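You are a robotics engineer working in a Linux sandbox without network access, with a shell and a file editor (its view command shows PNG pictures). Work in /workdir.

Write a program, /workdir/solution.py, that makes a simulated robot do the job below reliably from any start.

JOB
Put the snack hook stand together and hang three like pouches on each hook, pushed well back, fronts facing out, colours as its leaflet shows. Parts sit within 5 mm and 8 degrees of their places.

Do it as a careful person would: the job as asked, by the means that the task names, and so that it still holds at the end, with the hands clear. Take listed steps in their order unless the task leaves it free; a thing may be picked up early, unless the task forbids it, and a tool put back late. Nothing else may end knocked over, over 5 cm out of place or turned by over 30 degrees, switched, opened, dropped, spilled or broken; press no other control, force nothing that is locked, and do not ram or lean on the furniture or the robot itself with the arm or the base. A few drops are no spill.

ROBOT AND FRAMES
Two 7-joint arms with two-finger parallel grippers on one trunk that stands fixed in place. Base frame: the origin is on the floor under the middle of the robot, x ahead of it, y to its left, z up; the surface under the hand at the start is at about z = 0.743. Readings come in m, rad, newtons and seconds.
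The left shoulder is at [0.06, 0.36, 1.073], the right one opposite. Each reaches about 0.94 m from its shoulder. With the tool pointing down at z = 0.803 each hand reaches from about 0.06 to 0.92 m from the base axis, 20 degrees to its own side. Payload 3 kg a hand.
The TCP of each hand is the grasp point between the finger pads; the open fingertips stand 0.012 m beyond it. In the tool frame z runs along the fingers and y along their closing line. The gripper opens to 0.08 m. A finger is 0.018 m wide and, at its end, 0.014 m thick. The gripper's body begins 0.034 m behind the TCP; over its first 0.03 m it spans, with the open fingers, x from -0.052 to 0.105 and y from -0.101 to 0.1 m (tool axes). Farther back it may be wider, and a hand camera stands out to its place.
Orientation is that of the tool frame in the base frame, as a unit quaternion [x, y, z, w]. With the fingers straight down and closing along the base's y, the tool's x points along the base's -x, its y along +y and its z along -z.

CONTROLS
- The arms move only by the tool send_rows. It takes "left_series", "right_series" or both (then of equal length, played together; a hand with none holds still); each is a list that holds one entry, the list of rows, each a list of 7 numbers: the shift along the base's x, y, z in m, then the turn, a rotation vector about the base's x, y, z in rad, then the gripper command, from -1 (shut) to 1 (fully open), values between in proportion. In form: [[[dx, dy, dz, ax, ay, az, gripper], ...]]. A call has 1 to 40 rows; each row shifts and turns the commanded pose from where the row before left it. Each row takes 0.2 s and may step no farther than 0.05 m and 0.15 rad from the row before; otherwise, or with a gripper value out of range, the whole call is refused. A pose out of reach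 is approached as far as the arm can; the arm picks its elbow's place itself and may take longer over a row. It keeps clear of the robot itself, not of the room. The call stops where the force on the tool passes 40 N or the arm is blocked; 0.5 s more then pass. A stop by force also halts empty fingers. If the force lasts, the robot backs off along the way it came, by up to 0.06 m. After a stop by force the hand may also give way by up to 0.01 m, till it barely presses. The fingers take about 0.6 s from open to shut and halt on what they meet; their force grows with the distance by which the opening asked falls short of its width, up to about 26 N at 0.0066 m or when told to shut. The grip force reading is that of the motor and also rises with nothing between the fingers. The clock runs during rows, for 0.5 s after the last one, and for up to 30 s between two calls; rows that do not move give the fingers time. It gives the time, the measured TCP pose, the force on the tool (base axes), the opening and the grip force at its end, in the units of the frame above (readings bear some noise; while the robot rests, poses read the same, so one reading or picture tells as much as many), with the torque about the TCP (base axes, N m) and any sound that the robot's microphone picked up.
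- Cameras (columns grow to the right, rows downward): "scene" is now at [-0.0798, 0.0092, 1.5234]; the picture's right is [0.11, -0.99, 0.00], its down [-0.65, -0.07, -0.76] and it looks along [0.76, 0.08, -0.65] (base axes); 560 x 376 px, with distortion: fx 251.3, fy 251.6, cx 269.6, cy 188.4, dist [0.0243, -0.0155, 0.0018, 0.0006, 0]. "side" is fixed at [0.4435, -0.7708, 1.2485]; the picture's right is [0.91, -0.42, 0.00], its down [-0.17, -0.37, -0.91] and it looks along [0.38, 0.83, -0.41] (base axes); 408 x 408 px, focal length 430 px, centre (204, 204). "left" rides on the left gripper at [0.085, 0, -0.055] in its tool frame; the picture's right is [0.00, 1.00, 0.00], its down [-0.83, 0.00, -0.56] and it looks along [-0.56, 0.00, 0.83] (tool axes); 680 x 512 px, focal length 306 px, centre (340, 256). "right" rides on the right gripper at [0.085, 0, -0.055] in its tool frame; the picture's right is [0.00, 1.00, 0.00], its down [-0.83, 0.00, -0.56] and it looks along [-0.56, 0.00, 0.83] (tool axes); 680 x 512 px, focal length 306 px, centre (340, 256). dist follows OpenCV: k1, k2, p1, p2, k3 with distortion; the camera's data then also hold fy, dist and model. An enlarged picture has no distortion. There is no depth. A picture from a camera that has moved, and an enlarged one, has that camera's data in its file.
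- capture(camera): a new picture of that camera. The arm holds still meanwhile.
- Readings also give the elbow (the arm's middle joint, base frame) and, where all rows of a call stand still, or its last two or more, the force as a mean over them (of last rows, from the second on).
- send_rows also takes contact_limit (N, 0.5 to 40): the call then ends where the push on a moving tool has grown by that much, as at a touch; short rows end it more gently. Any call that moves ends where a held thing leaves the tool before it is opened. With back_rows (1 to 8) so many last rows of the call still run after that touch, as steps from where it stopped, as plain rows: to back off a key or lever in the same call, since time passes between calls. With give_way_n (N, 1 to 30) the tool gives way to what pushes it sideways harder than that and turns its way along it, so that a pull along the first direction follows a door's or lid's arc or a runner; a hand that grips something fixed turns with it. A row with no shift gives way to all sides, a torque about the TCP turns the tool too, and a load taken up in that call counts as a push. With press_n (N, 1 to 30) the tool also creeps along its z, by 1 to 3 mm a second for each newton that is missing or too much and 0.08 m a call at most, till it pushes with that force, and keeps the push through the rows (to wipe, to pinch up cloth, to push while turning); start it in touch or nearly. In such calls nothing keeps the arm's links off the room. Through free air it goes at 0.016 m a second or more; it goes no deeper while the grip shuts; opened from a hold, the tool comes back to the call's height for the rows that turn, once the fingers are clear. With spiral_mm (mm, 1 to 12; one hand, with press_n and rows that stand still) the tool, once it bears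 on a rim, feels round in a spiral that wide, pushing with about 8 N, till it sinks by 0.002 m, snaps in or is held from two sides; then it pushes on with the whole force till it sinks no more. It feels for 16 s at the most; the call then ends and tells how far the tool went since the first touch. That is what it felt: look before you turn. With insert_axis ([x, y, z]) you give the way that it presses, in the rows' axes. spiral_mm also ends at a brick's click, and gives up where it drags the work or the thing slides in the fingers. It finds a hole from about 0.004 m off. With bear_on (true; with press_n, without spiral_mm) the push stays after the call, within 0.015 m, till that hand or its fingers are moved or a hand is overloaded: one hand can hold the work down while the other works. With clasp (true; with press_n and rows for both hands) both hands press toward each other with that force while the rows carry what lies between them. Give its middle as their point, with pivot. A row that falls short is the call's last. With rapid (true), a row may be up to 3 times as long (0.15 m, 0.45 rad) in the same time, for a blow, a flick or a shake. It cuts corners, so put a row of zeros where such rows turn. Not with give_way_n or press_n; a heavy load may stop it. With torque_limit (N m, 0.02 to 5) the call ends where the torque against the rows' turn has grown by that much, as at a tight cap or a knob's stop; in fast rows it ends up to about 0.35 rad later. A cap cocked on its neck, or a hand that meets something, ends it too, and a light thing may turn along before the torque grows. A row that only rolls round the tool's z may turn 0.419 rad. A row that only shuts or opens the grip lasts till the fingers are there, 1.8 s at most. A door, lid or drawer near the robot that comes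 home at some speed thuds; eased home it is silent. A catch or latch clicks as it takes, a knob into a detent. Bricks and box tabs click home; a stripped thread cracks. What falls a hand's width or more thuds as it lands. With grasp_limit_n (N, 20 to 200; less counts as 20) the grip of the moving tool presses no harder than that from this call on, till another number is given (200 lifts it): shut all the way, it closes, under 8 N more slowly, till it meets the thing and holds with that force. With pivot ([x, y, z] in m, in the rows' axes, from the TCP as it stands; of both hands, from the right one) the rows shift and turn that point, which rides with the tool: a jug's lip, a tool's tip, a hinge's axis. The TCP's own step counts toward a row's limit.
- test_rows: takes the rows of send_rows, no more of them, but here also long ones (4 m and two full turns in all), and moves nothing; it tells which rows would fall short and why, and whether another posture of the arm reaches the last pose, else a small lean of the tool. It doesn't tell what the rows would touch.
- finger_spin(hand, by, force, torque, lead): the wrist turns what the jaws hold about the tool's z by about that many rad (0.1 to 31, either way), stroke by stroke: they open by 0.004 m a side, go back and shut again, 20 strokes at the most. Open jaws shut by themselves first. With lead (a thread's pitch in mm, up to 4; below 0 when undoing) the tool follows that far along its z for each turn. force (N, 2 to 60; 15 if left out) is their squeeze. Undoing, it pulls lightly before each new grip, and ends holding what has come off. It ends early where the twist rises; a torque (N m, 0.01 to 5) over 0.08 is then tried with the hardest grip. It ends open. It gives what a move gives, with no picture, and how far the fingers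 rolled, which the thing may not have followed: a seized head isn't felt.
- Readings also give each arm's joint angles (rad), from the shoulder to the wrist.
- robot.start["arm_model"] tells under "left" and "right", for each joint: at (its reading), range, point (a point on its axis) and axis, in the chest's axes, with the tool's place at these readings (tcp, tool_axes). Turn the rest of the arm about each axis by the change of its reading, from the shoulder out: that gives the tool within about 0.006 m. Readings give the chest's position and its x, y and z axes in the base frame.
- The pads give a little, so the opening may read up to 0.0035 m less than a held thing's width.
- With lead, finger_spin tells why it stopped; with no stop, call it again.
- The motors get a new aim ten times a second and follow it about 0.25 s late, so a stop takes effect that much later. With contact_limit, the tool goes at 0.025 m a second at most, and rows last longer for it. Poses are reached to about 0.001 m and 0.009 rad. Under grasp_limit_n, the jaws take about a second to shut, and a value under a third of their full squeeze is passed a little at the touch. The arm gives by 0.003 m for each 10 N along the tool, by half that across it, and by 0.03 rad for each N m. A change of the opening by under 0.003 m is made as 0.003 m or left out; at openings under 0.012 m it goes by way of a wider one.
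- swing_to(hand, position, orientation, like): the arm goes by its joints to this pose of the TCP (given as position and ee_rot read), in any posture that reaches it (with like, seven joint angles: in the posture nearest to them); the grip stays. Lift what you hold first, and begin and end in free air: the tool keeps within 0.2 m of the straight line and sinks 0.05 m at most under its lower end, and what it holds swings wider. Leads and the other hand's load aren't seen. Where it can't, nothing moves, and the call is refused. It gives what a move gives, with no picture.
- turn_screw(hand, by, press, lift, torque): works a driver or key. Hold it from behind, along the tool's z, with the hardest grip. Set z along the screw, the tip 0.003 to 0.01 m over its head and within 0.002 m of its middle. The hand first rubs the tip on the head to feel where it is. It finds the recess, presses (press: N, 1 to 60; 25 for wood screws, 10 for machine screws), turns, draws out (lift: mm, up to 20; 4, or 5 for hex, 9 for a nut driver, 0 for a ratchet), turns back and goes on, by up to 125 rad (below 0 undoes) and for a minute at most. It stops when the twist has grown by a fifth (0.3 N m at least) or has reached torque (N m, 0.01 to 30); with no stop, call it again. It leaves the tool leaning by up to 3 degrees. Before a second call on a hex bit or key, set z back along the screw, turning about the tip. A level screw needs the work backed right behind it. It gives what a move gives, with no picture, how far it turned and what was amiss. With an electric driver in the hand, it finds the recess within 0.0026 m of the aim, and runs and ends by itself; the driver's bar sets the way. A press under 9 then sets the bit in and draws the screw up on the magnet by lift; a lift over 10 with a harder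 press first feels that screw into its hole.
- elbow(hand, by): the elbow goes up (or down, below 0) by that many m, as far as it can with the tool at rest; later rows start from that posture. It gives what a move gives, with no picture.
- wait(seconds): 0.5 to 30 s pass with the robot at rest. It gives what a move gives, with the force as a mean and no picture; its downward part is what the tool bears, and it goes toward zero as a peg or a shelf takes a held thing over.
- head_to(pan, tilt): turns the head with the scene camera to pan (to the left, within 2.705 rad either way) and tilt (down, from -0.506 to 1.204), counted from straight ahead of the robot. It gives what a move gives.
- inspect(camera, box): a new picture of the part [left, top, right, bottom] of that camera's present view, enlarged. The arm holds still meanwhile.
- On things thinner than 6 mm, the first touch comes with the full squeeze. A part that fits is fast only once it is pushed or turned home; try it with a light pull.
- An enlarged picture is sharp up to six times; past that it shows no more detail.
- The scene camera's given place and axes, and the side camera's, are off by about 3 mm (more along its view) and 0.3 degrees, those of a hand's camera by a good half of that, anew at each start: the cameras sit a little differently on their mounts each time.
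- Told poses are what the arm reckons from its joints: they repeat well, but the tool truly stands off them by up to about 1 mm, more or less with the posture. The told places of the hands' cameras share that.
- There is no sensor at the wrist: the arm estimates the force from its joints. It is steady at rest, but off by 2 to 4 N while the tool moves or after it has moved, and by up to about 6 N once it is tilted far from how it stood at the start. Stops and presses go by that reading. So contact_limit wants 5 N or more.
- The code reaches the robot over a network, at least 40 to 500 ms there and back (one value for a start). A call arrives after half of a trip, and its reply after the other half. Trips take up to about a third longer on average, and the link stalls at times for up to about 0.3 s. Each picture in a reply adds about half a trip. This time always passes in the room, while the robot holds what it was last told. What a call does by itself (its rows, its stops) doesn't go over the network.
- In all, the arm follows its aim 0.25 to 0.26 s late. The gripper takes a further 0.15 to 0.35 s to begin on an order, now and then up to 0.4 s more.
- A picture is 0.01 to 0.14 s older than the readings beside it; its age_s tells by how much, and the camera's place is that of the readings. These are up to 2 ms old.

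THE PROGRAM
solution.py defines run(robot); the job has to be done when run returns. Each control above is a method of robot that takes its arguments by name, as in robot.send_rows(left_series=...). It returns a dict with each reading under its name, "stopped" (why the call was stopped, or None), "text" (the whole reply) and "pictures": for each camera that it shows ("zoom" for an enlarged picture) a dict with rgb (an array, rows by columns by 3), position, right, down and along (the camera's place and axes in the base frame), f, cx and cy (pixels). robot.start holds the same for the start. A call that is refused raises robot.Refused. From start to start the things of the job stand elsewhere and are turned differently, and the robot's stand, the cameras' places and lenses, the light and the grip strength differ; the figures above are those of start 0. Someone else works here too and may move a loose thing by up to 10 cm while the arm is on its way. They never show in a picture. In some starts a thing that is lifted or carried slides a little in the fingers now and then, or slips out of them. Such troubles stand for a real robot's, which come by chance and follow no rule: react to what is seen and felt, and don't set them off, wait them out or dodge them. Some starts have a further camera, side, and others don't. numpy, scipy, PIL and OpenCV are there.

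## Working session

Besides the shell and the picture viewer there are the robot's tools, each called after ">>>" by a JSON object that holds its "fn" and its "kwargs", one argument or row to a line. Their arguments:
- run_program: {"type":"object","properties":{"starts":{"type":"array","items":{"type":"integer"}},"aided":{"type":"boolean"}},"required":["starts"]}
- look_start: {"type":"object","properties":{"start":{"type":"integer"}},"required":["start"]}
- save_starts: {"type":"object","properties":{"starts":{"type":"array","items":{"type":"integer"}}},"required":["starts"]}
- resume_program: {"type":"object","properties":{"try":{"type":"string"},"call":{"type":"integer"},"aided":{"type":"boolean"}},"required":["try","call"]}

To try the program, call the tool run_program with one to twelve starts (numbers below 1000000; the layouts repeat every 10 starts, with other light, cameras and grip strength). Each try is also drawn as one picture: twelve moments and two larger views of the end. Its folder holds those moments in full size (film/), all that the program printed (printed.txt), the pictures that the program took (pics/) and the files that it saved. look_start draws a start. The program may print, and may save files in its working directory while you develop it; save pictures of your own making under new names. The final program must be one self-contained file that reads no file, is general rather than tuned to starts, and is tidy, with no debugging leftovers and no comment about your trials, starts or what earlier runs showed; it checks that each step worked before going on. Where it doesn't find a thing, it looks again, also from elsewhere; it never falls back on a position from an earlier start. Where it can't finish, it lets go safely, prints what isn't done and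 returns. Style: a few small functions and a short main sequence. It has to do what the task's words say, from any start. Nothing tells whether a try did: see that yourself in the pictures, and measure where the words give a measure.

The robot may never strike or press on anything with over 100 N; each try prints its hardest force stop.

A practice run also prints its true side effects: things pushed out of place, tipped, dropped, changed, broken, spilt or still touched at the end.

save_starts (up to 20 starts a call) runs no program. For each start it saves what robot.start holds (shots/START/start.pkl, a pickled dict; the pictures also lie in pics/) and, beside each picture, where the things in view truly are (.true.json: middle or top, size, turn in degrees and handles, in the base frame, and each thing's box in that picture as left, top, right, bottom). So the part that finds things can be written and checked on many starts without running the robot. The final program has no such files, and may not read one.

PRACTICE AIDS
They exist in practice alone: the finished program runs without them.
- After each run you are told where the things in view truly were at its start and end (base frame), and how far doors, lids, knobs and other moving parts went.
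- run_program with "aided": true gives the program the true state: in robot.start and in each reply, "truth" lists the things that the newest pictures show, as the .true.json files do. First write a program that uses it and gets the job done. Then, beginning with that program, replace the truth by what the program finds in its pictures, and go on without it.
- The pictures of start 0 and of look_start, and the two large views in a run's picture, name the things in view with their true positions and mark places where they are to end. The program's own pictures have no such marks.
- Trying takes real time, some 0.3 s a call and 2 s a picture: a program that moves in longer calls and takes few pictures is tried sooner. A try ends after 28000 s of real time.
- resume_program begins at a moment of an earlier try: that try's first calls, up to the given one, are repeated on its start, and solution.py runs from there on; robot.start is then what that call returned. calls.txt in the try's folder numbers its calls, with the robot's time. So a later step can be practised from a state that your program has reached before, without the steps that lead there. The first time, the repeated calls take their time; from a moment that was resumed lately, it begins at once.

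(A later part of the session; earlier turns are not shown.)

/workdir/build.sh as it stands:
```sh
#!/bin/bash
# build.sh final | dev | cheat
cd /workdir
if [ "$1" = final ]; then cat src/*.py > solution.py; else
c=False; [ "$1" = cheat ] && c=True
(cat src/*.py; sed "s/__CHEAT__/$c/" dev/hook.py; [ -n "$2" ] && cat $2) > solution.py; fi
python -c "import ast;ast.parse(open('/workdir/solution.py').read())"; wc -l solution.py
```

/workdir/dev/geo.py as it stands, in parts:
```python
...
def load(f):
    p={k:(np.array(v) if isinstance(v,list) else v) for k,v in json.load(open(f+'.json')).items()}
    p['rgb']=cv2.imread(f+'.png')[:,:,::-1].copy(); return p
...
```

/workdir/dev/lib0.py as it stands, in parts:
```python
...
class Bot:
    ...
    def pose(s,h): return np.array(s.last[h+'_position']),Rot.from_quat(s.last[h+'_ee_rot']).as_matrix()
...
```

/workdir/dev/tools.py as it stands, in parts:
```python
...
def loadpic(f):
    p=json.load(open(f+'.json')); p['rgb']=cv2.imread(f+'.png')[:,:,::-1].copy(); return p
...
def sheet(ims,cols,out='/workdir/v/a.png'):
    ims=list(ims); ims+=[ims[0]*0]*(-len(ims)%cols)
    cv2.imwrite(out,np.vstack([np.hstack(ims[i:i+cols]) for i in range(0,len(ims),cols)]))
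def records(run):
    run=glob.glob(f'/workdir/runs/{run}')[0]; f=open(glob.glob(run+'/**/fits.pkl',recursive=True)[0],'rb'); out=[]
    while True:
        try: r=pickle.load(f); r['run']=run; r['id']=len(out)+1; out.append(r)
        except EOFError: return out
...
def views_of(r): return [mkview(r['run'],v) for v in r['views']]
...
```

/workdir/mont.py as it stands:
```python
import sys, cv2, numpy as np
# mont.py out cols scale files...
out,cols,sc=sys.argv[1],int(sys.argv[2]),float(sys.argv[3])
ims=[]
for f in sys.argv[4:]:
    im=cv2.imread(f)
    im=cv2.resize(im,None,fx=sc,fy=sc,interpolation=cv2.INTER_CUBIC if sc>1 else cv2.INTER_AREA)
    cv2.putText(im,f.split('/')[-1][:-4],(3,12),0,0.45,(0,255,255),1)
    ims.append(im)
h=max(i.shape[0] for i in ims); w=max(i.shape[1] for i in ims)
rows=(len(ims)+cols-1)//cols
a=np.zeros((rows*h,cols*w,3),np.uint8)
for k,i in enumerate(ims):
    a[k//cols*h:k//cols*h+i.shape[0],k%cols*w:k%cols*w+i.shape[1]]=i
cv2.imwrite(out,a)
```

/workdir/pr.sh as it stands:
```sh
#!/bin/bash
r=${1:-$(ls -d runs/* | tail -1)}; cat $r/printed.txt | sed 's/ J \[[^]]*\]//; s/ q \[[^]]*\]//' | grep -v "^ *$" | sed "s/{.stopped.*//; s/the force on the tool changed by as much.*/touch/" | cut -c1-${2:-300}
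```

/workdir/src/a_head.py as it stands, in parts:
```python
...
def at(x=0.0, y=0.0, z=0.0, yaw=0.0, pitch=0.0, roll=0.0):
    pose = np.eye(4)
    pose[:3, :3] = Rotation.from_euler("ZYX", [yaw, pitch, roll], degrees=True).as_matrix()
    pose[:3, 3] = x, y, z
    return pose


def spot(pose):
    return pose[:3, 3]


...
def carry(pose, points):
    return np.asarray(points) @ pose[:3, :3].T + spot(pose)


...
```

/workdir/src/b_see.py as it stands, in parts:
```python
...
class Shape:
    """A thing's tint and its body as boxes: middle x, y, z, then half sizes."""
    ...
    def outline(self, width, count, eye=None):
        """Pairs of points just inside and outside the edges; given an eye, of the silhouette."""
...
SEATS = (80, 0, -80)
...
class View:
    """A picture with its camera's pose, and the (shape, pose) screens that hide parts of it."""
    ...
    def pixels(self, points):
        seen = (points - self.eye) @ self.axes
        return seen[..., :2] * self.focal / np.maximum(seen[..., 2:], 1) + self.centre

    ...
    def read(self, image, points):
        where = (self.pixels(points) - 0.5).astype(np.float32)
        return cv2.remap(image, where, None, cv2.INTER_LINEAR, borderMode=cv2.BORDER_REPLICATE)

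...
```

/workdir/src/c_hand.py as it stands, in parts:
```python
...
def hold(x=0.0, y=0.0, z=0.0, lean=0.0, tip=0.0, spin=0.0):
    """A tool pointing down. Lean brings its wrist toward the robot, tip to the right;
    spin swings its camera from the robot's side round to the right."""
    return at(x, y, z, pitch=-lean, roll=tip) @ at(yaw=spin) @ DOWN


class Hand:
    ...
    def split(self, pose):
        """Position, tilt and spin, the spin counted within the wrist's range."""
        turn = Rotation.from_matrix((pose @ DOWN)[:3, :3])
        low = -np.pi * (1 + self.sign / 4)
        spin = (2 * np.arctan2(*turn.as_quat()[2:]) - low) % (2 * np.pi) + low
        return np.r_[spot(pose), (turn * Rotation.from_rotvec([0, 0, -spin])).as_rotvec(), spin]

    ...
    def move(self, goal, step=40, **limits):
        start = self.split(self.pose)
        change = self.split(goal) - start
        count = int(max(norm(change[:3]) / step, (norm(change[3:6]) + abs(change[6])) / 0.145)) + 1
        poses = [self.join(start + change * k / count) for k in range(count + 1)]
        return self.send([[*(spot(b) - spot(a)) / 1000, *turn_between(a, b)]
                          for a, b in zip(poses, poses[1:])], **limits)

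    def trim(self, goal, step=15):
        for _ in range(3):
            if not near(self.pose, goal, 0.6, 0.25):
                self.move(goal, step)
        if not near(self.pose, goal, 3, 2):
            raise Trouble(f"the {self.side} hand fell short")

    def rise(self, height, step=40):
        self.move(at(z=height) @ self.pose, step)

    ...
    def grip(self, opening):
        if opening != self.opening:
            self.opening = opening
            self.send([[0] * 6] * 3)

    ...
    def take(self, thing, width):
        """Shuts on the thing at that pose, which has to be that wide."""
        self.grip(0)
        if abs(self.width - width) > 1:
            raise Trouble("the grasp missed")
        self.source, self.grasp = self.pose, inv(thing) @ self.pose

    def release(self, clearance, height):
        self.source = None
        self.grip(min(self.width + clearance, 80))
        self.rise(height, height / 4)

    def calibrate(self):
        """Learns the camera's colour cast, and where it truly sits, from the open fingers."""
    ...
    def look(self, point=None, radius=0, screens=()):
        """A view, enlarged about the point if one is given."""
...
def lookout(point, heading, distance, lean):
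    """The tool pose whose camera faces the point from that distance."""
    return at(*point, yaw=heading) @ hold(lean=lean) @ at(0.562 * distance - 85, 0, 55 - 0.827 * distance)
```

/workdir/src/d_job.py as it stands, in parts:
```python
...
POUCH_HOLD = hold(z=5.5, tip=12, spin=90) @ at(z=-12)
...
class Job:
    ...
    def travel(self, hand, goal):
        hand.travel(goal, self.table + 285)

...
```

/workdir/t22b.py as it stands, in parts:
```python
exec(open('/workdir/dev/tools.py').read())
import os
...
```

View /workdir/v/a.png

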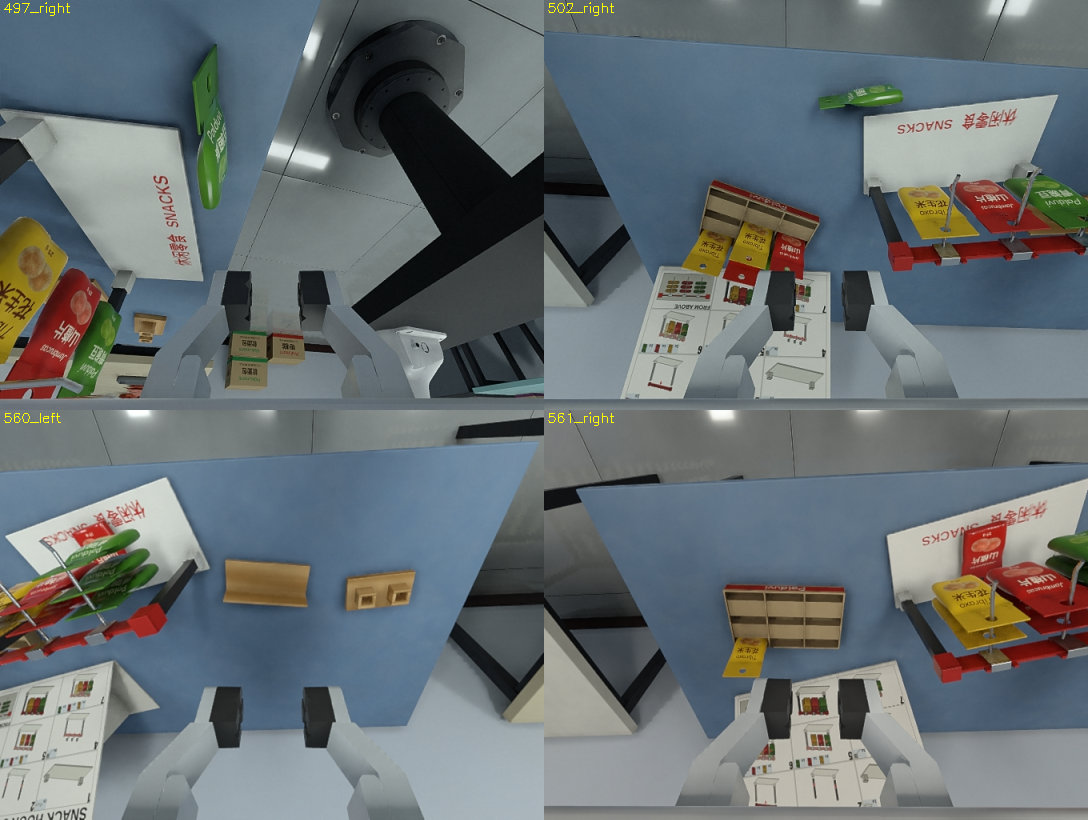

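```bash
cd /workdir && grep "pick_pouch/take" runs/021_start41/printed.txt | head -2 | cut -c1-100; cat > dev/x2.py <<'E'
def show(r, key):
    for t in r.get('truth', []):
        if key in t['name']: print('TRUE', t['name'], t['centre'], t['yaw'], t['tilt'])
def _run(robot):
    job = Job(robot); h = job.right; L = job.left; h.opening = 20; job.table = 740.5
    pouch = h.pose @ inv(POUCH_HOLD)
    h.grip(30)
    for tipz in (0, -8, -14, -20, -26):
        h.trim(pouch @ hold(0, -20, tipz + 12, spin=90), 5); h.grip(0); print('tip', tipz, h.width); h.grip(30)
    h.trim(pouch @ hold(0, 0, 10, spin=90), 5); h.grip(0); g = inv(pouch) @ h.pose
    h.rise(40, 10); h.rise(90)
    S = at(620, -200, job.table + 100, 0)
    h.move(at(z=130) @ S @ g); h.move(at(z=12) @ S @ g)
    L.travel(at(570, 330, 1100) @ hold(), 1050); L.calibrate()
    L.travel(lookout((620, -200, job.table + 110), -90, 330, 70), 1050) if 0 else None
    print(h.move(at(z=-5) @ S @ g, 2, contact_limit=5), h.pose[2, 3] - (S @ g)[2, 3])
    robot.head_to(pan=-0.25, tilt=0.75)
    robot.inspect(camera='scene', box=[220, 120, 340, 240])
    h.release(12, 40)
    robot.wait(seconds=2)
    show(robot.inspect(camera='scene', box=[220, 120, 340, 240]), 'pea snack')
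    h.travel(at(600, -50, 1150) @ hold(), 1100)
    L.travel(lookout((600, -50, 1200), -90, 330, 124), 1100); L.look()
E
./build.sh dev dev/x2.py
```

```text
  #287 488s R pick_pouch/take/grip n3 p[ 745.4 -290.1  860.9] F[-1.8 -0.5  1.8] w1.7    
  #323 546s R pick_pouch/take/grip n3 p[ 730.1 -361.4  862. ] F[-2.3  1.1  1.5] w1.7    
819 solution.py
```

```bash
cd /workdir && sed -i 's/330, 124/380, 56/' dev/x2.py && ./build.sh dev dev/x2.py
```

```text
819 solution.py
```

>>> {"fn": "resume_program", "kwargs": {
  "try": "021_start41",
  "call": 286,
  "aided": true
}}

```text
start 41: the program ran to its end; ended at 557 s after 41 calls; force stops 0; side effects: none; picture: runs/022_start41/film.png
truly, at the start (base frame, m): hook stand base middle [0.783, 0.034, 0.759], turned -93.0 degrees; square upright middle [0.74, 0.528, 0.852], turned -64.0 degrees; square upright middle [0.767, 0.474, 0.852], turned -64.0 degrees; cross bar middle [0.923, 0.383, 0.756], turned -68.0 degrees; display hook middle [0.765, 0.353, 0.774], turned -121.0 degrees; pea snack pouch middle [0.745, -0.285, 0.801], turned -101.0 degrees; pea snack pouch middle [0.785, -0.368, 0.801], turned -101.0 degrees; pea snack pouch middle [0.868, -0.236, 0.801], turned -101.0 degrees; display hook middle [0.739, 0.31, 0.774], turned -121.0 degrees; haw sweet pouch middle [0.731, -0.357, 0.801], turned -101.0 degrees; haw sweet pouch middle [0.814, -0.225, 0.801], turned -101.0 degrees; haw sweet pouch middle [0.853, -0.307, 0.801], turned -101.0 degrees; display hook middle [0.713, 0.267, 0.774], turned -121.0 degrees; peanut snack pouch middle [0.76, -0.214, 0.801], turned -101.0 degrees; peanut snack pouch middle [0.799, -0.296, 0.801], turned -101.0 degrees; peanut snack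 pouch middle [0.839, -0.379, 0.801], turned -101.0 degrees
truly, at the end (base frame, m): hook stand base middle [0.674, 0.03, 0.759], turned -84.0 degrees; square upright middle [0.709, 0.17, 0.848], turned -84.0 degrees; square upright middle [0.738, -0.099, 0.848], turned -84.0 degrees; cross bar middle [0.724, 0.035, 0.94], turned -84.0 degrees; display hook middle [0.666, 0.109, 0.938], turned -84.0 degrees; pea snack pouch middle [0.62, -0.198, 0.797], turned -90.0 degrees; pea snack pouch middle [0.786, -0.368, 0.801], turned -101.0 degrees; pea snack pouch middle [0.87, -0.236, 0.801], turned -101.0 degrees; display hook middle [0.674, 0.03, 0.938], turned -84.0 degrees; haw sweet pouch middle [0.732, -0.357, 0.801], turned -101.0 degrees; haw sweet pouch middle [0.816, -0.225, 0.801], turned -101.0 degrees; haw sweet pouch middle [0.855, -0.308, 0.801], turned -101.0 degrees; display hook middle [0.683, -0.05, 0.938], turned -84.0 degrees; peanut snack pouch middle [0.762, -0.214, 0.801], turned -101.0 degrees; peanut snack pouch middle [0.801, -0.297, 0.801], turned -101.0 degrees; peanut snack pouch middle [0.84, -0.379, 0.801], turned -101.0 degrees
```

```bash
cd /workdir && ./pr.sh "" 150 | grep -vE "^  #.*w[0-9.]+ *$"; r=$(ls -d runs/* | tail -1); ls $r/pics/*.png | tail -4;  python mont.py v/a.png 3 0.7 $(ls $r/pics/*.png | tail -3)
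```

```text
tip 0 1.5
tip -8 2.0
tip -14 2.0
tip -20 2.0
tip -26 2.6
FIT 1 pads 0.79 at [ 569.8  328.2 1098.3 -179.9    0.1 -180. ] d [-1.1 -3.2  1.2 -0.   0.   0. ] 
  #31 538s R _run_module_as_main/_run_code/move n9 p[ 620.4 -200.3  849.7] F[-2.3  0.2  2.9] w1.9 STOP touch   
True -0.5298628326628432
TRUE pea snack pouch [0.62, -0.198, 0.797] -90.0 0
TRUE pea snack pouch [0.786, -0.368, 0.801] -101.0 0
TRUE pea snack pouch [0.87, -0.236, 0.801] -101.0 0
runs/022_start41/pics/362_left.png
runs/022_start41/pics/365_zoom.png
runs/022_start41/pics/370_zoom.png
runs/022_start41/pics/374_left.png
```

View /workdir/v/a.png

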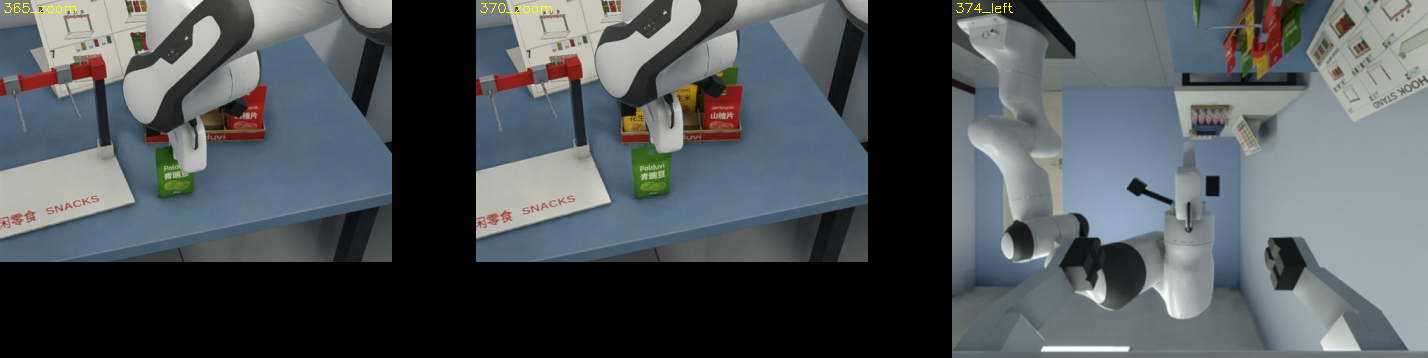

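```bash
cd /workdir && cat > t23.py <<'E'
exec(open('/workdir/dev/tools.py').read())
p=loadpic('runs/022_start41/pics/374_left'); v=View(p)
T=at(600,-50,1150)@at(pitch=180)
xs=np.arange(-120,220,0.5); zs=np.arange(-360,30,0.5)
P=np.array([[ (x,0,z) for x in xs] for z in zs],float)
im=v.read(p['rgb'],carry(T,P))[:,:,::-1].copy()
for x in range(-100,220,50): u=int((x+120)*2); cv2.line(im,(u,0),(u,780),(0,255,255),1); cv2.putText(im,str(x),(u+2,12),0,0.4,(0,0,255))
for z in range(-350,30,50): u=int((z+360)*2); cv2.line(im,(0,u),(680,u),(0,255,255),1); cv2.putText(im,str(z),(2,u-2),0,0.4,(0,0,255))
b=cv2.imread('runs/019_start27/film/11_338s.png'); print(b.shape); h,w=b.shape[:2]; b=cv2.resize(b[int(.1*h):int(.45*h),int(.17*w):int(.36*w)],(680,780),interpolation=cv2.INTER_CUBIC)
s=cv2.imread('start0/pics/000_side.png')
cv2.imwrite('v/a.png',np.hstack([im,cv2.resize(cv2.imread(glob.glob('shots/0/**/*side.png',recursive=True)[0])[:204,150:354],(780,780),interpolation=cv2.INTER_CUBIC)]))
E
python t23.py
```

```text
(400, 640, 3)
```

View /workdir/v/a.png

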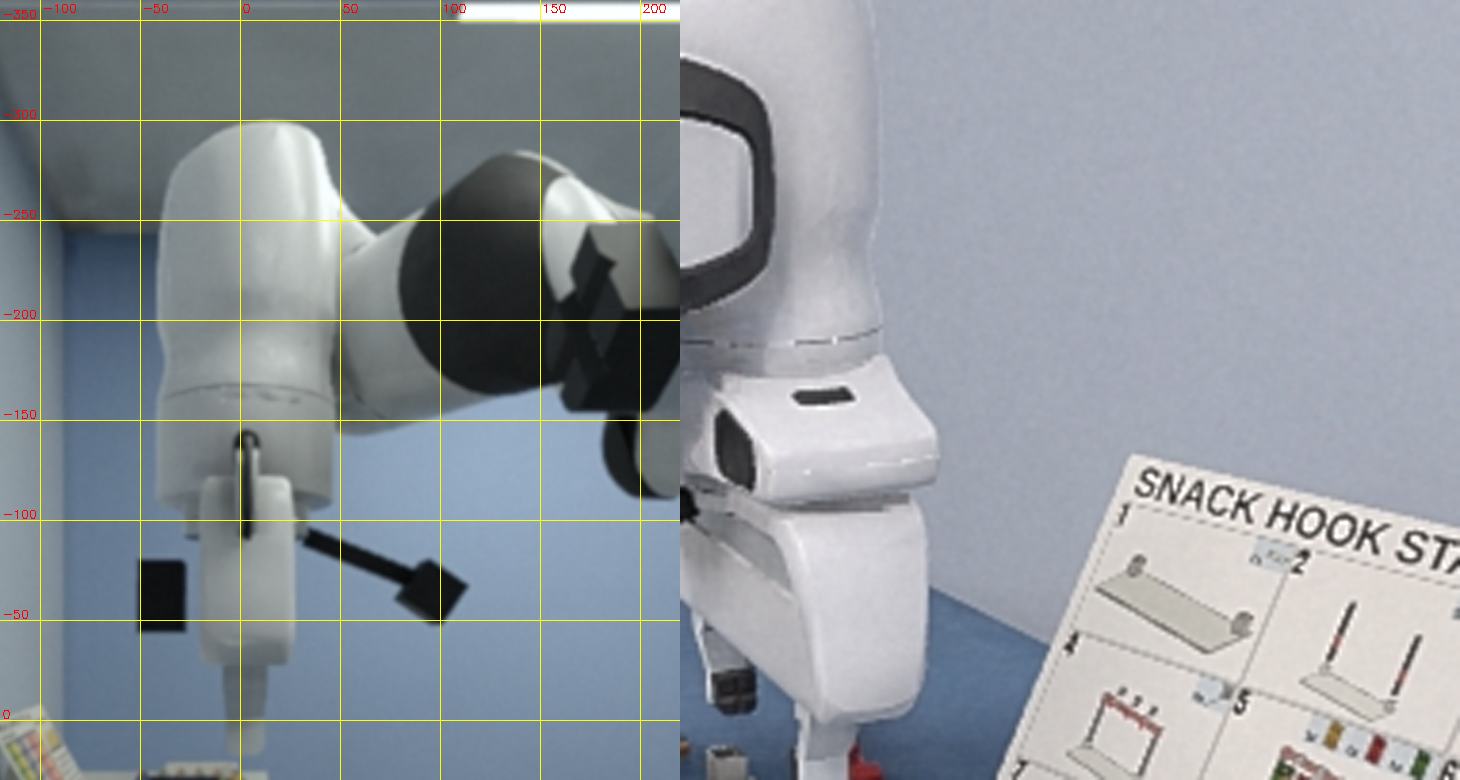

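```bash
cd /workdir && ./pr.sh runs/019_start29 110 | grep -B5 "#434" | grep "#"; cat > dev/x3.py <<'E'
def _run(robot):
    job = Job(robot); h = job.right; h.opening = 20
    pouch = h.pose @ inv(POUCH_HOLD)
    h.trim(pouch @ hold(0, -19, -5, tip=0, spin=90), 5); h.take(pouch, 2); p0 = h.pose.copy()
    def off():
        r = robot.capture(camera='right'); P = h.pose @ inv(h.grasp) @ at(z=-43)
        t = min((t for t in r['truth'] if 'pouch' in t['name']), key=lambda t: norm(1000 * np.array(t['centre']) - spot(P)))
        print('Off', r['t'], carry(inv(P), 1000 * np.array(t['centre'])), t['tilt'])
    try:
        h.rise(40, 10); h.rise(82, 20)
        for k in range(4):
            h.move(at(-110, 180, 122) @ p0, 25); off()
            h.move(at(-140, 0, 100) @ p0, 25); off()
    except Trouble as e: print('Trouble', e)
    print('T', robot.test_rows(right_series=[[[0, 0, 0.1, 0, 0, 0, 0], [0.5, 0, 0, 0, 0, 0, 0]]]))
    print('T', robot.test_rows(right_series=[[[0, 0, 0.1, 0, 0, 0, 0]]]))
E
./build.sh dev dev/x3.py
```

```text
  #429 641s R descend/trim/move n1 p[ 789.4 -424.2  851.7] F[-0.3 -0.2 -1.4] w19.6    
  #430 643s R pick_pouch/take/grip n3 p[ 789.4 -424.1  851.7] F[-0.3 -0.2 -1.3] w2.0    
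  #431 644s R pick_pouch/rise/move n5 p[ 789.  -423.7  892.1] F[ 1.4 -1.1 -2.6] w2.0    
  #432 646s R hang_pouch/pick_pouch/move n5 p[ 770.5 -416.7  974.5] F[ 1.8  0.9 -0.8] w1.6    
  #433 649s R _run_code/hang_pouch/move n12 p[ 568.8 -225.3  972.4] F[ 1.2  0.  -2.1] w1.6    
  #434 652s R _run_code/hang_pouch/move n12 p[550.3 -39.7 948.1] F[ 1.7 -1.7 -1. ] w0.0 STOP !!stopped in row 
812 solution.py
```

>>> {"fn": "resume_program", "kwargs": {
  "try": "021_start47",
  "call": 261,
  "aided": true
}}

```text
start 47: the program ran to its end; ended at 378 s after 7 calls; force stops 0; side effects: hanging haw is still touched; picture: runs/023_start47/film.png
truly, at the start (base frame, m): hook stand base middle [0.713, 0.061, 0.758], turned -73.0 degrees; square upright middle [0.71, 0.561, 0.851], turned -83.0 degrees; square upright middle [0.718, 0.502, 0.851], turned -83.0 degrees; cross bar middle [0.926, 0.33, 0.755], turned -92.0 degrees; display hook middle [0.669, 0.372, 0.772], turned -94.0 degrees; pea snack pouch middle [0.716, -0.286, 0.8], turned -91.0 degrees; pea snack pouch middle [0.769, -0.36, 0.8], turned -91.0 degrees; pea snack pouch middle [0.828, -0.216, 0.8], turned -91.0 degrees; display hook middle [0.665, 0.323, 0.772], turned -94.0 degrees; haw sweet pouch middle [0.714, -0.359, 0.8], turned -91.0 degrees; haw sweet pouch middle [0.773, -0.215, 0.8], turned -91.0 degrees; haw sweet pouch middle [0.826, -0.289, 0.8], turned -91.0 degrees; display hook middle [0.662, 0.273, 0.772], turned -94.0 degrees; peanut snack pouch middle [0.718, -0.213, 0.8], turned -91.0 degrees; peanut snack pouch middle [0.771, -0.288, 0.8], turned -91.0 degrees; peanut snack pouch middle [0.824, -0.362, 0.8], turned -91.0 degrees
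truly, at the end (base frame, m): hook stand base middle [0.637, 0.054, 0.758], turned -74.0 degrees; square upright middle [0.647, 0.198, 0.847], turned -74.0 degrees; square upright middle [0.723, -0.061, 0.847], turned -74.0 degrees; cross bar middle [0.685, 0.068, 0.939], turned -74.0 degrees; display hook middle [0.615, 0.13, 0.936], turned -74.0 degrees; pea snack pouch middle [0.638, 0.139, 0.883], turned -73.0 degrees; pea snack pouch middle [0.768, -0.361, 0.8], turned -92.0 degrees; pea snack pouch middle [0.828, -0.216, 0.8], turned -91.0 degrees; display hook middle [0.638, 0.054, 0.936], turned -74.0 degrees; haw sweet pouch middle [0.603, -0.179, 0.923], turned -92.0 degrees; haw sweet pouch middle [0.773, -0.215, 0.8], turned -91.0 degrees; haw sweet pouch middle [0.826, -0.289, 0.8], turned -91.0 degrees; display hook middle [0.66, -0.023, 0.936], turned -74.0 degrees; peanut snack pouch middle [0.718, -0.213, 0.8], turned -91.0 degrees; peanut snack pouch middle [0.771, -0.288, 0.8], turned -91.0 degrees; peanut snack pouch middle [0.823, -0.362, 0.8], turned -91.0 degrees
```

>>> {"fn": "resume_program", "kwargs": {
  "try": "019_start29",
  "call": 429,
  "aided": true
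}}

```text
start 29: the program ran to its end; ended at 653 s after 8 calls; force stops 0; side effects: hanging peas is still touched; picture: runs/024_start29/film.png
truly, at the start (base frame, m): hook stand base middle [0.781, 0.002, 0.749], turned -98.0 degrees; square upright middle [0.688, 0.448, 0.842], turned -99.0 degrees; square upright middle [0.679, 0.388, 0.842], turned -99.0 degrees; cross bar middle [0.909, 0.331, 0.746], turned -99.0 degrees; display hook middle [0.756, 0.319, 0.764], turned -87.0 degrees; pea snack pouch middle [0.768, -0.332, 0.791], turned -113.0 degrees; pea snack pouch middle [0.788, -0.421, 0.791], turned -114.0 degrees; pea snack pouch middle [0.898, -0.309, 0.791], turned -113.0 degrees; display hook middle [0.758, 0.269, 0.764], turned -87.0 degrees; haw sweet pouch middle [0.738, -0.398, 0.791], turned -113.0 degrees; haw sweet pouch middle [0.847, -0.287, 0.791], turned -113.0 degrees; haw sweet pouch middle [0.868, -0.376, 0.791], turned -113.0 degrees; display hook middle [0.76, 0.219, 0.764], turned -87.0 degrees; peanut snack pouch middle [0.797, -0.265, 0.791], turned -113.0 degrees; peanut snack pouch middle [0.818, -0.354, 0.791], turned -113.0 degrees; peanut snack pouch middle [0.839, -0.443, 0.791], turned -114.0 degrees
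truly, at the end (base frame, m): hook stand base middle [0.652, 0.002, 0.749], turned -84.0 degrees; square upright middle [0.687, 0.142, 0.838], turned -84.0 degrees; square upright middle [0.716, -0.126, 0.838], turned -84.0 degrees; cross bar middle [0.701, 0.007, 0.931], turned -84.0 degrees; display hook middle [0.643, 0.081, 0.926], turned -84.0 degrees; pea snack pouch middle [0.667, 0.085, 0.873], turned -83.0 degrees; pea snack pouch middle [0.681, -0.241, 0.914], turned -114.0 degrees; pea snack pouch middle [0.898, -0.309, 0.791], turned -113.0 degrees; display hook middle [0.651, 0.002, 0.926], turned -84.0 degrees; haw sweet pouch middle [0.674, 0.004, 0.873], turned -84.0 degrees; haw sweet pouch middle [0.848, -0.287, 0.791], turned -113.0 degrees; haw sweet pouch middle [0.869, -0.376, 0.791], turned -112.0 degrees; display hook middle [0.66, -0.078, 0.926], turned -84.0 degrees; peanut snack pouch middle [0.683, -0.075, 0.873], turned -85.0 degrees; peanut snack pouch middle [0.819, -0.354, 0.791], turned -112.0 degrees; peanut snack pouch middle [0.841, -0.443, 0.791], turned -111.0 degrees
```

```bash
cd /workdir && for r in runs/023* runs/024*; do ./pr.sh $r 700 | grep -E "^Off|^Tr|take|^T " | cut -c1-700; done
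```

```text
  #3 373s R _run_code/take/grip n3 p[ 713.1 -380.5  839.1] F[ 1.  -1.2  0.3] w2.2    
  #4 646s R _run_code/take/grip n3 p[ 782.7 -438.5  829.2] F[1.6 0.7 0. ] w2.0    
```

```bash
cd /workdir && ./pr.sh "" 200 | tail -2; python - <<'E'
s=open('dev/x3.py').read()
s=s.replace("r = robot.capture(camera='right');","r = robot.capture(camera='left');").replace("        t = min(","        if not any('pouch' in t['name'] for t in r['truth']): return\n        t = min(").replace("r['t']","_S['t']")
open('dev/x3.py','w').write(s)
E
./build.sh dev dev/x3.py
```

```text
                 ~^^^^^
KeyError: 't'
813 solution.py
```

>>> {"fn": "resume_program", "kwargs": {
  "try": "021_start47",
  "call": 261,
  "aided": true
}}

```text
start 47: the program ran to its end; ended at 384 s after 13 calls; force stops 0; side effects: none; picture: runs/025_start47/film.png
truly, at the start (base frame, m): hook stand base middle [0.713, 0.061, 0.758], turned -73.0 degrees; square upright middle [0.71, 0.561, 0.851], turned -83.0 degrees; square upright middle [0.718, 0.502, 0.851], turned -83.0 degrees; cross bar middle [0.926, 0.33, 0.755], turned -92.0 degrees; display hook middle [0.669, 0.372, 0.772], turned -94.0 degrees; pea snack pouch middle [0.716, -0.286, 0.8], turned -91.0 degrees; pea snack pouch middle [0.769, -0.36, 0.8], turned -91.0 degrees; pea snack pouch middle [0.828, -0.216, 0.8], turned -91.0 degrees; display hook middle [0.665, 0.323, 0.772], turned -94.0 degrees; haw sweet pouch middle [0.714, -0.359, 0.8], turned -91.0 degrees; haw sweet pouch middle [0.773, -0.215, 0.8], turned -91.0 degrees; haw sweet pouch middle [0.826, -0.289, 0.8], turned -91.0 degrees; display hook middle [0.662, 0.273, 0.772], turned -94.0 degrees; peanut snack pouch middle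 [0.718, -0.213, 0.8], turned -91.0 degrees; peanut snack pouch middle [0.771, -0.288, 0.8], turned -91.0 degrees; peanut snack pouch middle [0.824, -0.362, 0.8], turned -91.0 degrees
truly, at the end (base frame, m): hook stand base middle [0.637, 0.054, 0.758], turned -74.0 degrees; square upright middle [0.647, 0.198, 0.847], turned -74.0 degrees; square upright middle [0.723, -0.061, 0.847], turned -74.0 degrees; cross bar middle [0.685, 0.068, 0.939], turned -74.0 degrees; display hook middle [0.615, 0.13, 0.936], turned -74.0 degrees; pea snack pouch middle [0.638, 0.139, 0.883], turned -73.0 degrees; pea snack pouch middle [0.769, -0.36, 0.8], turned -91.0 degrees; pea snack pouch middle [0.828, -0.216, 0.8], turned -91.0 degrees; display hook middle [0.638, 0.054, 0.936], turned -74.0 degrees; haw sweet pouch middle [0.564, -0.381, 0.747], turned 5.0 degrees; haw sweet pouch middle [0.773, -0.215, 0.8], turned -91.0 degrees; haw sweet pouch middle [0.826, -0.289, 0.8], turned -91.0 degrees; display hook middle [0.66, -0.023, 0.936], turned -74.0 degrees; peanut snack pouch middle [0.718, -0.213, 0.8], turned -91.0 degrees; peanut snack pouch middle [0.771, -0.288, 0.8], turned -91.0 degrees; peanut snack pouch middle [0.824, -0.362, 0.8], turned -91.0 degrees
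```

```bash
cd /workdir && ./pr.sh "" 700 | grep -E "^Off|^Tr|take|^T |STOP" | cut -c1-700
```

```text
  #4 374s R _run_code/take/grip n3 p[ 712.  -379.8  839.1] F[ 0.5 -1.6 -0.5] w2.2    
Off 379.1 [-1.4  3.1 -0.9] 1
Off 381.4 [-1.4  2.9 -1. ] 1
  #11 384s R _run_module_as_main/_run_code/move n8 p[ 602.  -200.4  961.9] F[-0.4 -2.3 -1.4] w0.0 STOP !!stopped in row 8 (right hand): the held thing left the tool; the commanded pose is now the measured one !!TEXT t: 383.8 left_position: [0.3774, 0.0874, 1.0448] left_ee_rot: [0.113, 0.944, -0.037, 0.308] left_force: [-0.9, -0.5, -0.3] left_wrist_torque: [0.13, -0.22, 0.1] left_grip_width: 0.0253 left_grip_force: 0.0 left_joint angles: [0.892, -0.548, -0.199, 2.826, -0.97, 0.445, 1.264] left_elbow: [0.012, 0.445, 1.3849] right_position: [0.602, -0.2004, 0.9619] right_ee_rot: [-0.7, 0.714, -0.007, 0.0] right_  !!{'heard': 'thud'}
Trouble it slipped out of the fingers
T 
T 
```

```bash
cd /workdir && grep -A3 "^T " runs/025_start47/printed.txt | cut -c1-900 | grep -v "^ *$"; python - <<'E'
import pickle,numpy as np
d=pickle.load(open('/workdir/shots/0/start.pkl','rb'))
print(d['arm_model']['right'])
E
```

```text
T {'stopped': None, 'text': 'right hand would fall short: row 2 (row 2: the arm is stretched; short by 0.276 m and 0.0 rad; no clear posture reaches the last pose from here)', 'right hand would fall short': 'row 2 (row 2: the arm is stretched; short by 0.276 m and 0.0 rad; no clear posture reaches the last pose from here)', 'truth': [{'name': 'hook stand base', 'centre': [0.637, 0.054, 0.758], 'size': [0.3, 0.15, 0.038], 'yaw': -74.0, 'tilt': 0, 'foot_top_z': [0.739, 0.777]}, {'name': 'square upright', 'centre': [0.647, 0.198, 0.847], 'size': [0.016, 0.016, 0.2], 'yaw': -74.0, 'tilt': 0, 'foot_top_z': [0.747, 0.947]},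 {'name': 'square upright', 'centre': [0.723, -0.061, 0.847], 'size': [0.016, 0.016, 0.2], 'yaw': -74.0, 'tilt': 0, 'foot_top_z': [0.747, 0.947]}, {'name': 'cross bar', 'centre': [0.685, 0.068, 0.939], 'size': [0.293, 0.023, 0.032], 'yaw': -74.0, 'tilt': 1, 'foot_top_z': [0.
T {'stopped': None, 'text': 'every row is in reach', 'every row is in reach': '', 'truth': [{'name': 'hook stand base', 'centre': [0.637, 0.054, 0.758], 'size': [0.3, 0.15, 0.038], 'yaw': -74.0, 'tilt': 0, 'foot_top_z': [0.739, 0.777]}, {'name': 'square upright', 'centre': [0.647, 0.198, 0.847], 'size': [0.016, 0.016, 0.2], 'yaw': -74.0, 'tilt': 0, 'foot_top_z': [0.747, 0.947]}, {'name': 'square upright', 'centre': [0.723, -0.061, 0.847], 'size': [0.016, 0.016, 0.2], 'yaw': -74.0, 'tilt': 0, 'foot_top_z': [0.747, 0.947]}, {'name': 'cross bar', 'centre': [0.685, 0.068, 0.939], 'size': [0.293, 0.023, 0.032], 'yaw': -74.0, 'tilt': 1, 'foot_top_z': [0.923, 0.956]}, {'name': 'display hook', 'centre': [0.615, 0.13, 0.936], 'size': [0.022, 0.112, 0.028], 'yaw': -74.0, 'tilt': 3, 'foot_top_z': [0.919, 0.954]}, {'name': 'pea snack pouch', 'centre': [0.638, 0.139, 0.883], 'size': [0.066, 0.019, 0.
{'at': [0.19268, 0.27995, 0.07854, 1.88775, -0.02618, 0.97477, 0.28292], 'range': [[-2.86234, 2.86234], [-1.72788, 1.72788], [-2.86234, 2.86234], [0.10472, 3.03687], [-2.86234, 2.86234], [-0.57596, 3.12414], [-3.64774, 2.07694]], 'point': [[0.06, -0.36, 0.0], [0.06, -0.36, 0.0], [0.1457, -0.3433, 0.3037], [0.222, -0.3218, 0.281], [0.5723, -0.2223, 0.1337], [0.5723, -0.2223, 0.1337], [0.6568, -0.1978, 0.0267]], 'axis': [[0.0, 0.0, 1.0], [-0.1914, 0.9815, 0.0], [0.2712, 0.0529, 0.9611], [-0.2648, 0.9641, 0.0217], [0.7948, 0.2309, -0.5612], [-0.279, 0.9603, 0.0], [0.0001, 0.0, -1.0]], 'slides': [False, False, False, False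, False, False, False], 'tcp': [0.6568, -0.1978, -0.0733], 'tool_axes': [[-1.0, 0.0002, -0.0001], [0.0002, 1.0, 0.0], [0.0001, 0.0, -1.0]]}
```

```bash
cd /workdir && cp -r src old/src_021 && cat > t24.py <<'E'
exec(open('/workdir/dev/tools.py').read())
ims=[]
for n in range(40,50):
    R=records('021_start%d'%n); rs=[r for r in R if r['kind']=='fit' and r['shape'][0]=='base' and r['who'][-1]=='survey']
    r=rs[2] if len(rs)>2 else rs[-1]; vs=views_of(r); z=r['pose'][2,3]
    xs=np.arange(1100,380,-3.); ys=np.arange(800,-700,-3.)
    P=np.array([[(x,y,z) for y in ys] for x in xs])
    a,b=[np.clip(v.read(v.rgb,P)*150,0,255).astype(np.uint8)[:,:,::-1] for v in vs]
    im=np.where((ys>r['pose'][1,3])[None,:,None],a,b).copy()
    for x in (450,500,550): u=int((1100-x)/3); im[u,::6]=(0,255,255)
    for y in SEATS:
        p=carry(r['pose'],(-100,y-18,0)); cv2.circle(im,(int((800-p[1])/3),int((1100-p[0])/3)),2,(0,0,255),-1)
    cv2.putText(im,str(n),(5,20),0,0.6,(0,255,0),2); ims.append(im)
sheet(ims,3)
E
python t24.py
```

```text
(no output)
```

View /workdir/v/a.png

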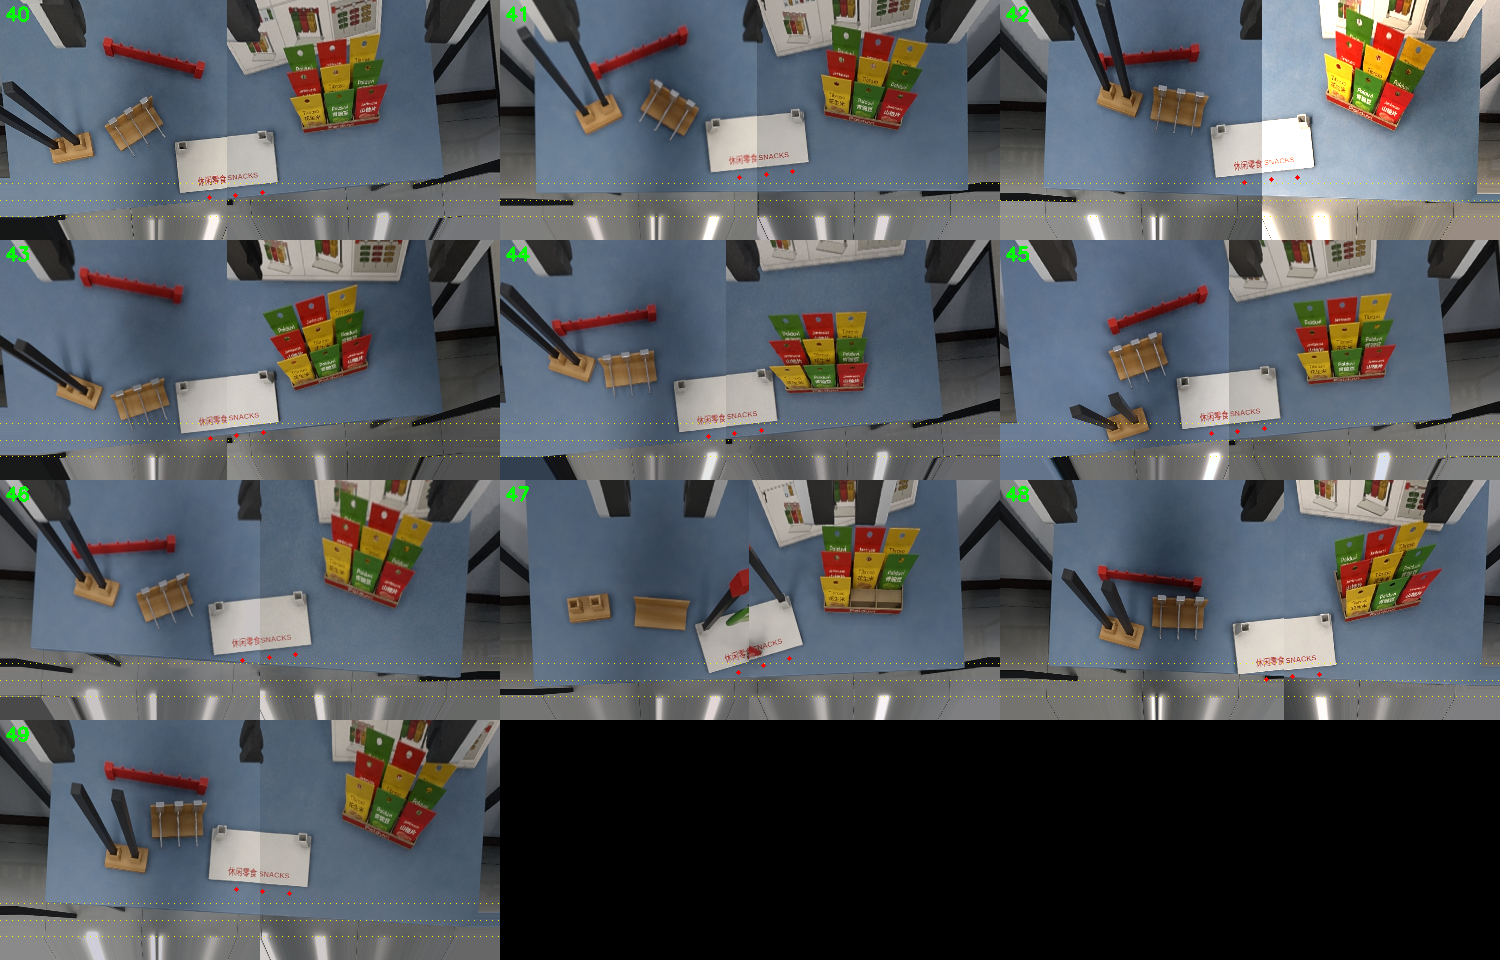

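```bash
cd /workdir && cat > t25.py <<'E'
exec(open('/workdir/dev/tools.py').read())
ims=[]
def wire(v,shape,pose,c,r,size=(500,380)):
    im=np.clip(v.rgb*160,0,255).astype(np.uint8)[:,:,::-1].copy(); im=cv2.resize(im,None,fx=3,fy=3,interpolation=cv2.INTER_CUBIC)
    for x,y in (v.pixels(carry(pose,shape.outline(0.01,2500)[0]))*3).astype(int):
        if 0<=x<im.shape[1] and 0<=y<im.shape[0]: im[y,x]=(255,255,0)
    u=v.pixels(carry(pose,c))*3; k=r*3*v.focal/norm(carry(pose,c)-v.eye)
    return cv2.resize(cv2.getRectSubPix(im,(int(2*k),int(1.52*k)),tuple(map(float,u))),size,interpolation=cv2.INTER_AREA)
C=Shape('c',None,[(0,0,20,68,112,20)])
R=records('021_start41'); F=at(800,-296,740.5,-11)
S=[r for r in R if r['kind']=='search' and 'pouch' in r['shape'][0]]
ims.append(wire(views_of(S[-1])[0],C,F,(0,0,30),150))
P=[r for r in R if r['kind']=='fit' and 'pouch' in r['shape'][0] and r['who'][-1]=='pick_pouch']
ims.append(wire(views_of(P[-1])[0],C,F,(0,-30,30),170))
ims.append(wire(views_of(S[0])[0],C,F,(0,0,30),150))
def face(v,pose):
    Pt=np.array([[(0,y,z) for y in np.arange(50,-50,-0.4)] for z in np.arange(32,-120,-0.4)])
    return np.clip(v.read(v.rgb,carry(pose,Pt))*160,0,255).astype(np.uint8)[:,:,::-1]
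f=[face(views_of(s)[0],min((p for p,sc in s['found'] if sc>.41),key=lambda p:p[0,3])) for s in S[:3]]
fs=sorted(glob.glob('runs/025_start47/pics/*.png'))[-1]; print(fs)
for run,c in (('017_start21',(625,-344,750)),):
    g=sorted(glob.glob('runs/%s/pics/*right.png'%run),key=lambda g:int(g.split('/')[-1].split('_')[0]))[-1]; v=View(loadpic(g[:-4]),0,160); f.append(face(v,at(*c,80)@at(pitch=90)@at(z=43)))
f+= [f[0]*0]*2
cv2.imwrite('v/a.png',np.vstack([np.hstack(ims),np.hstack(f)]))
E
python t25.py
```

```text
runs/025_start47/pics/311_left.png
```

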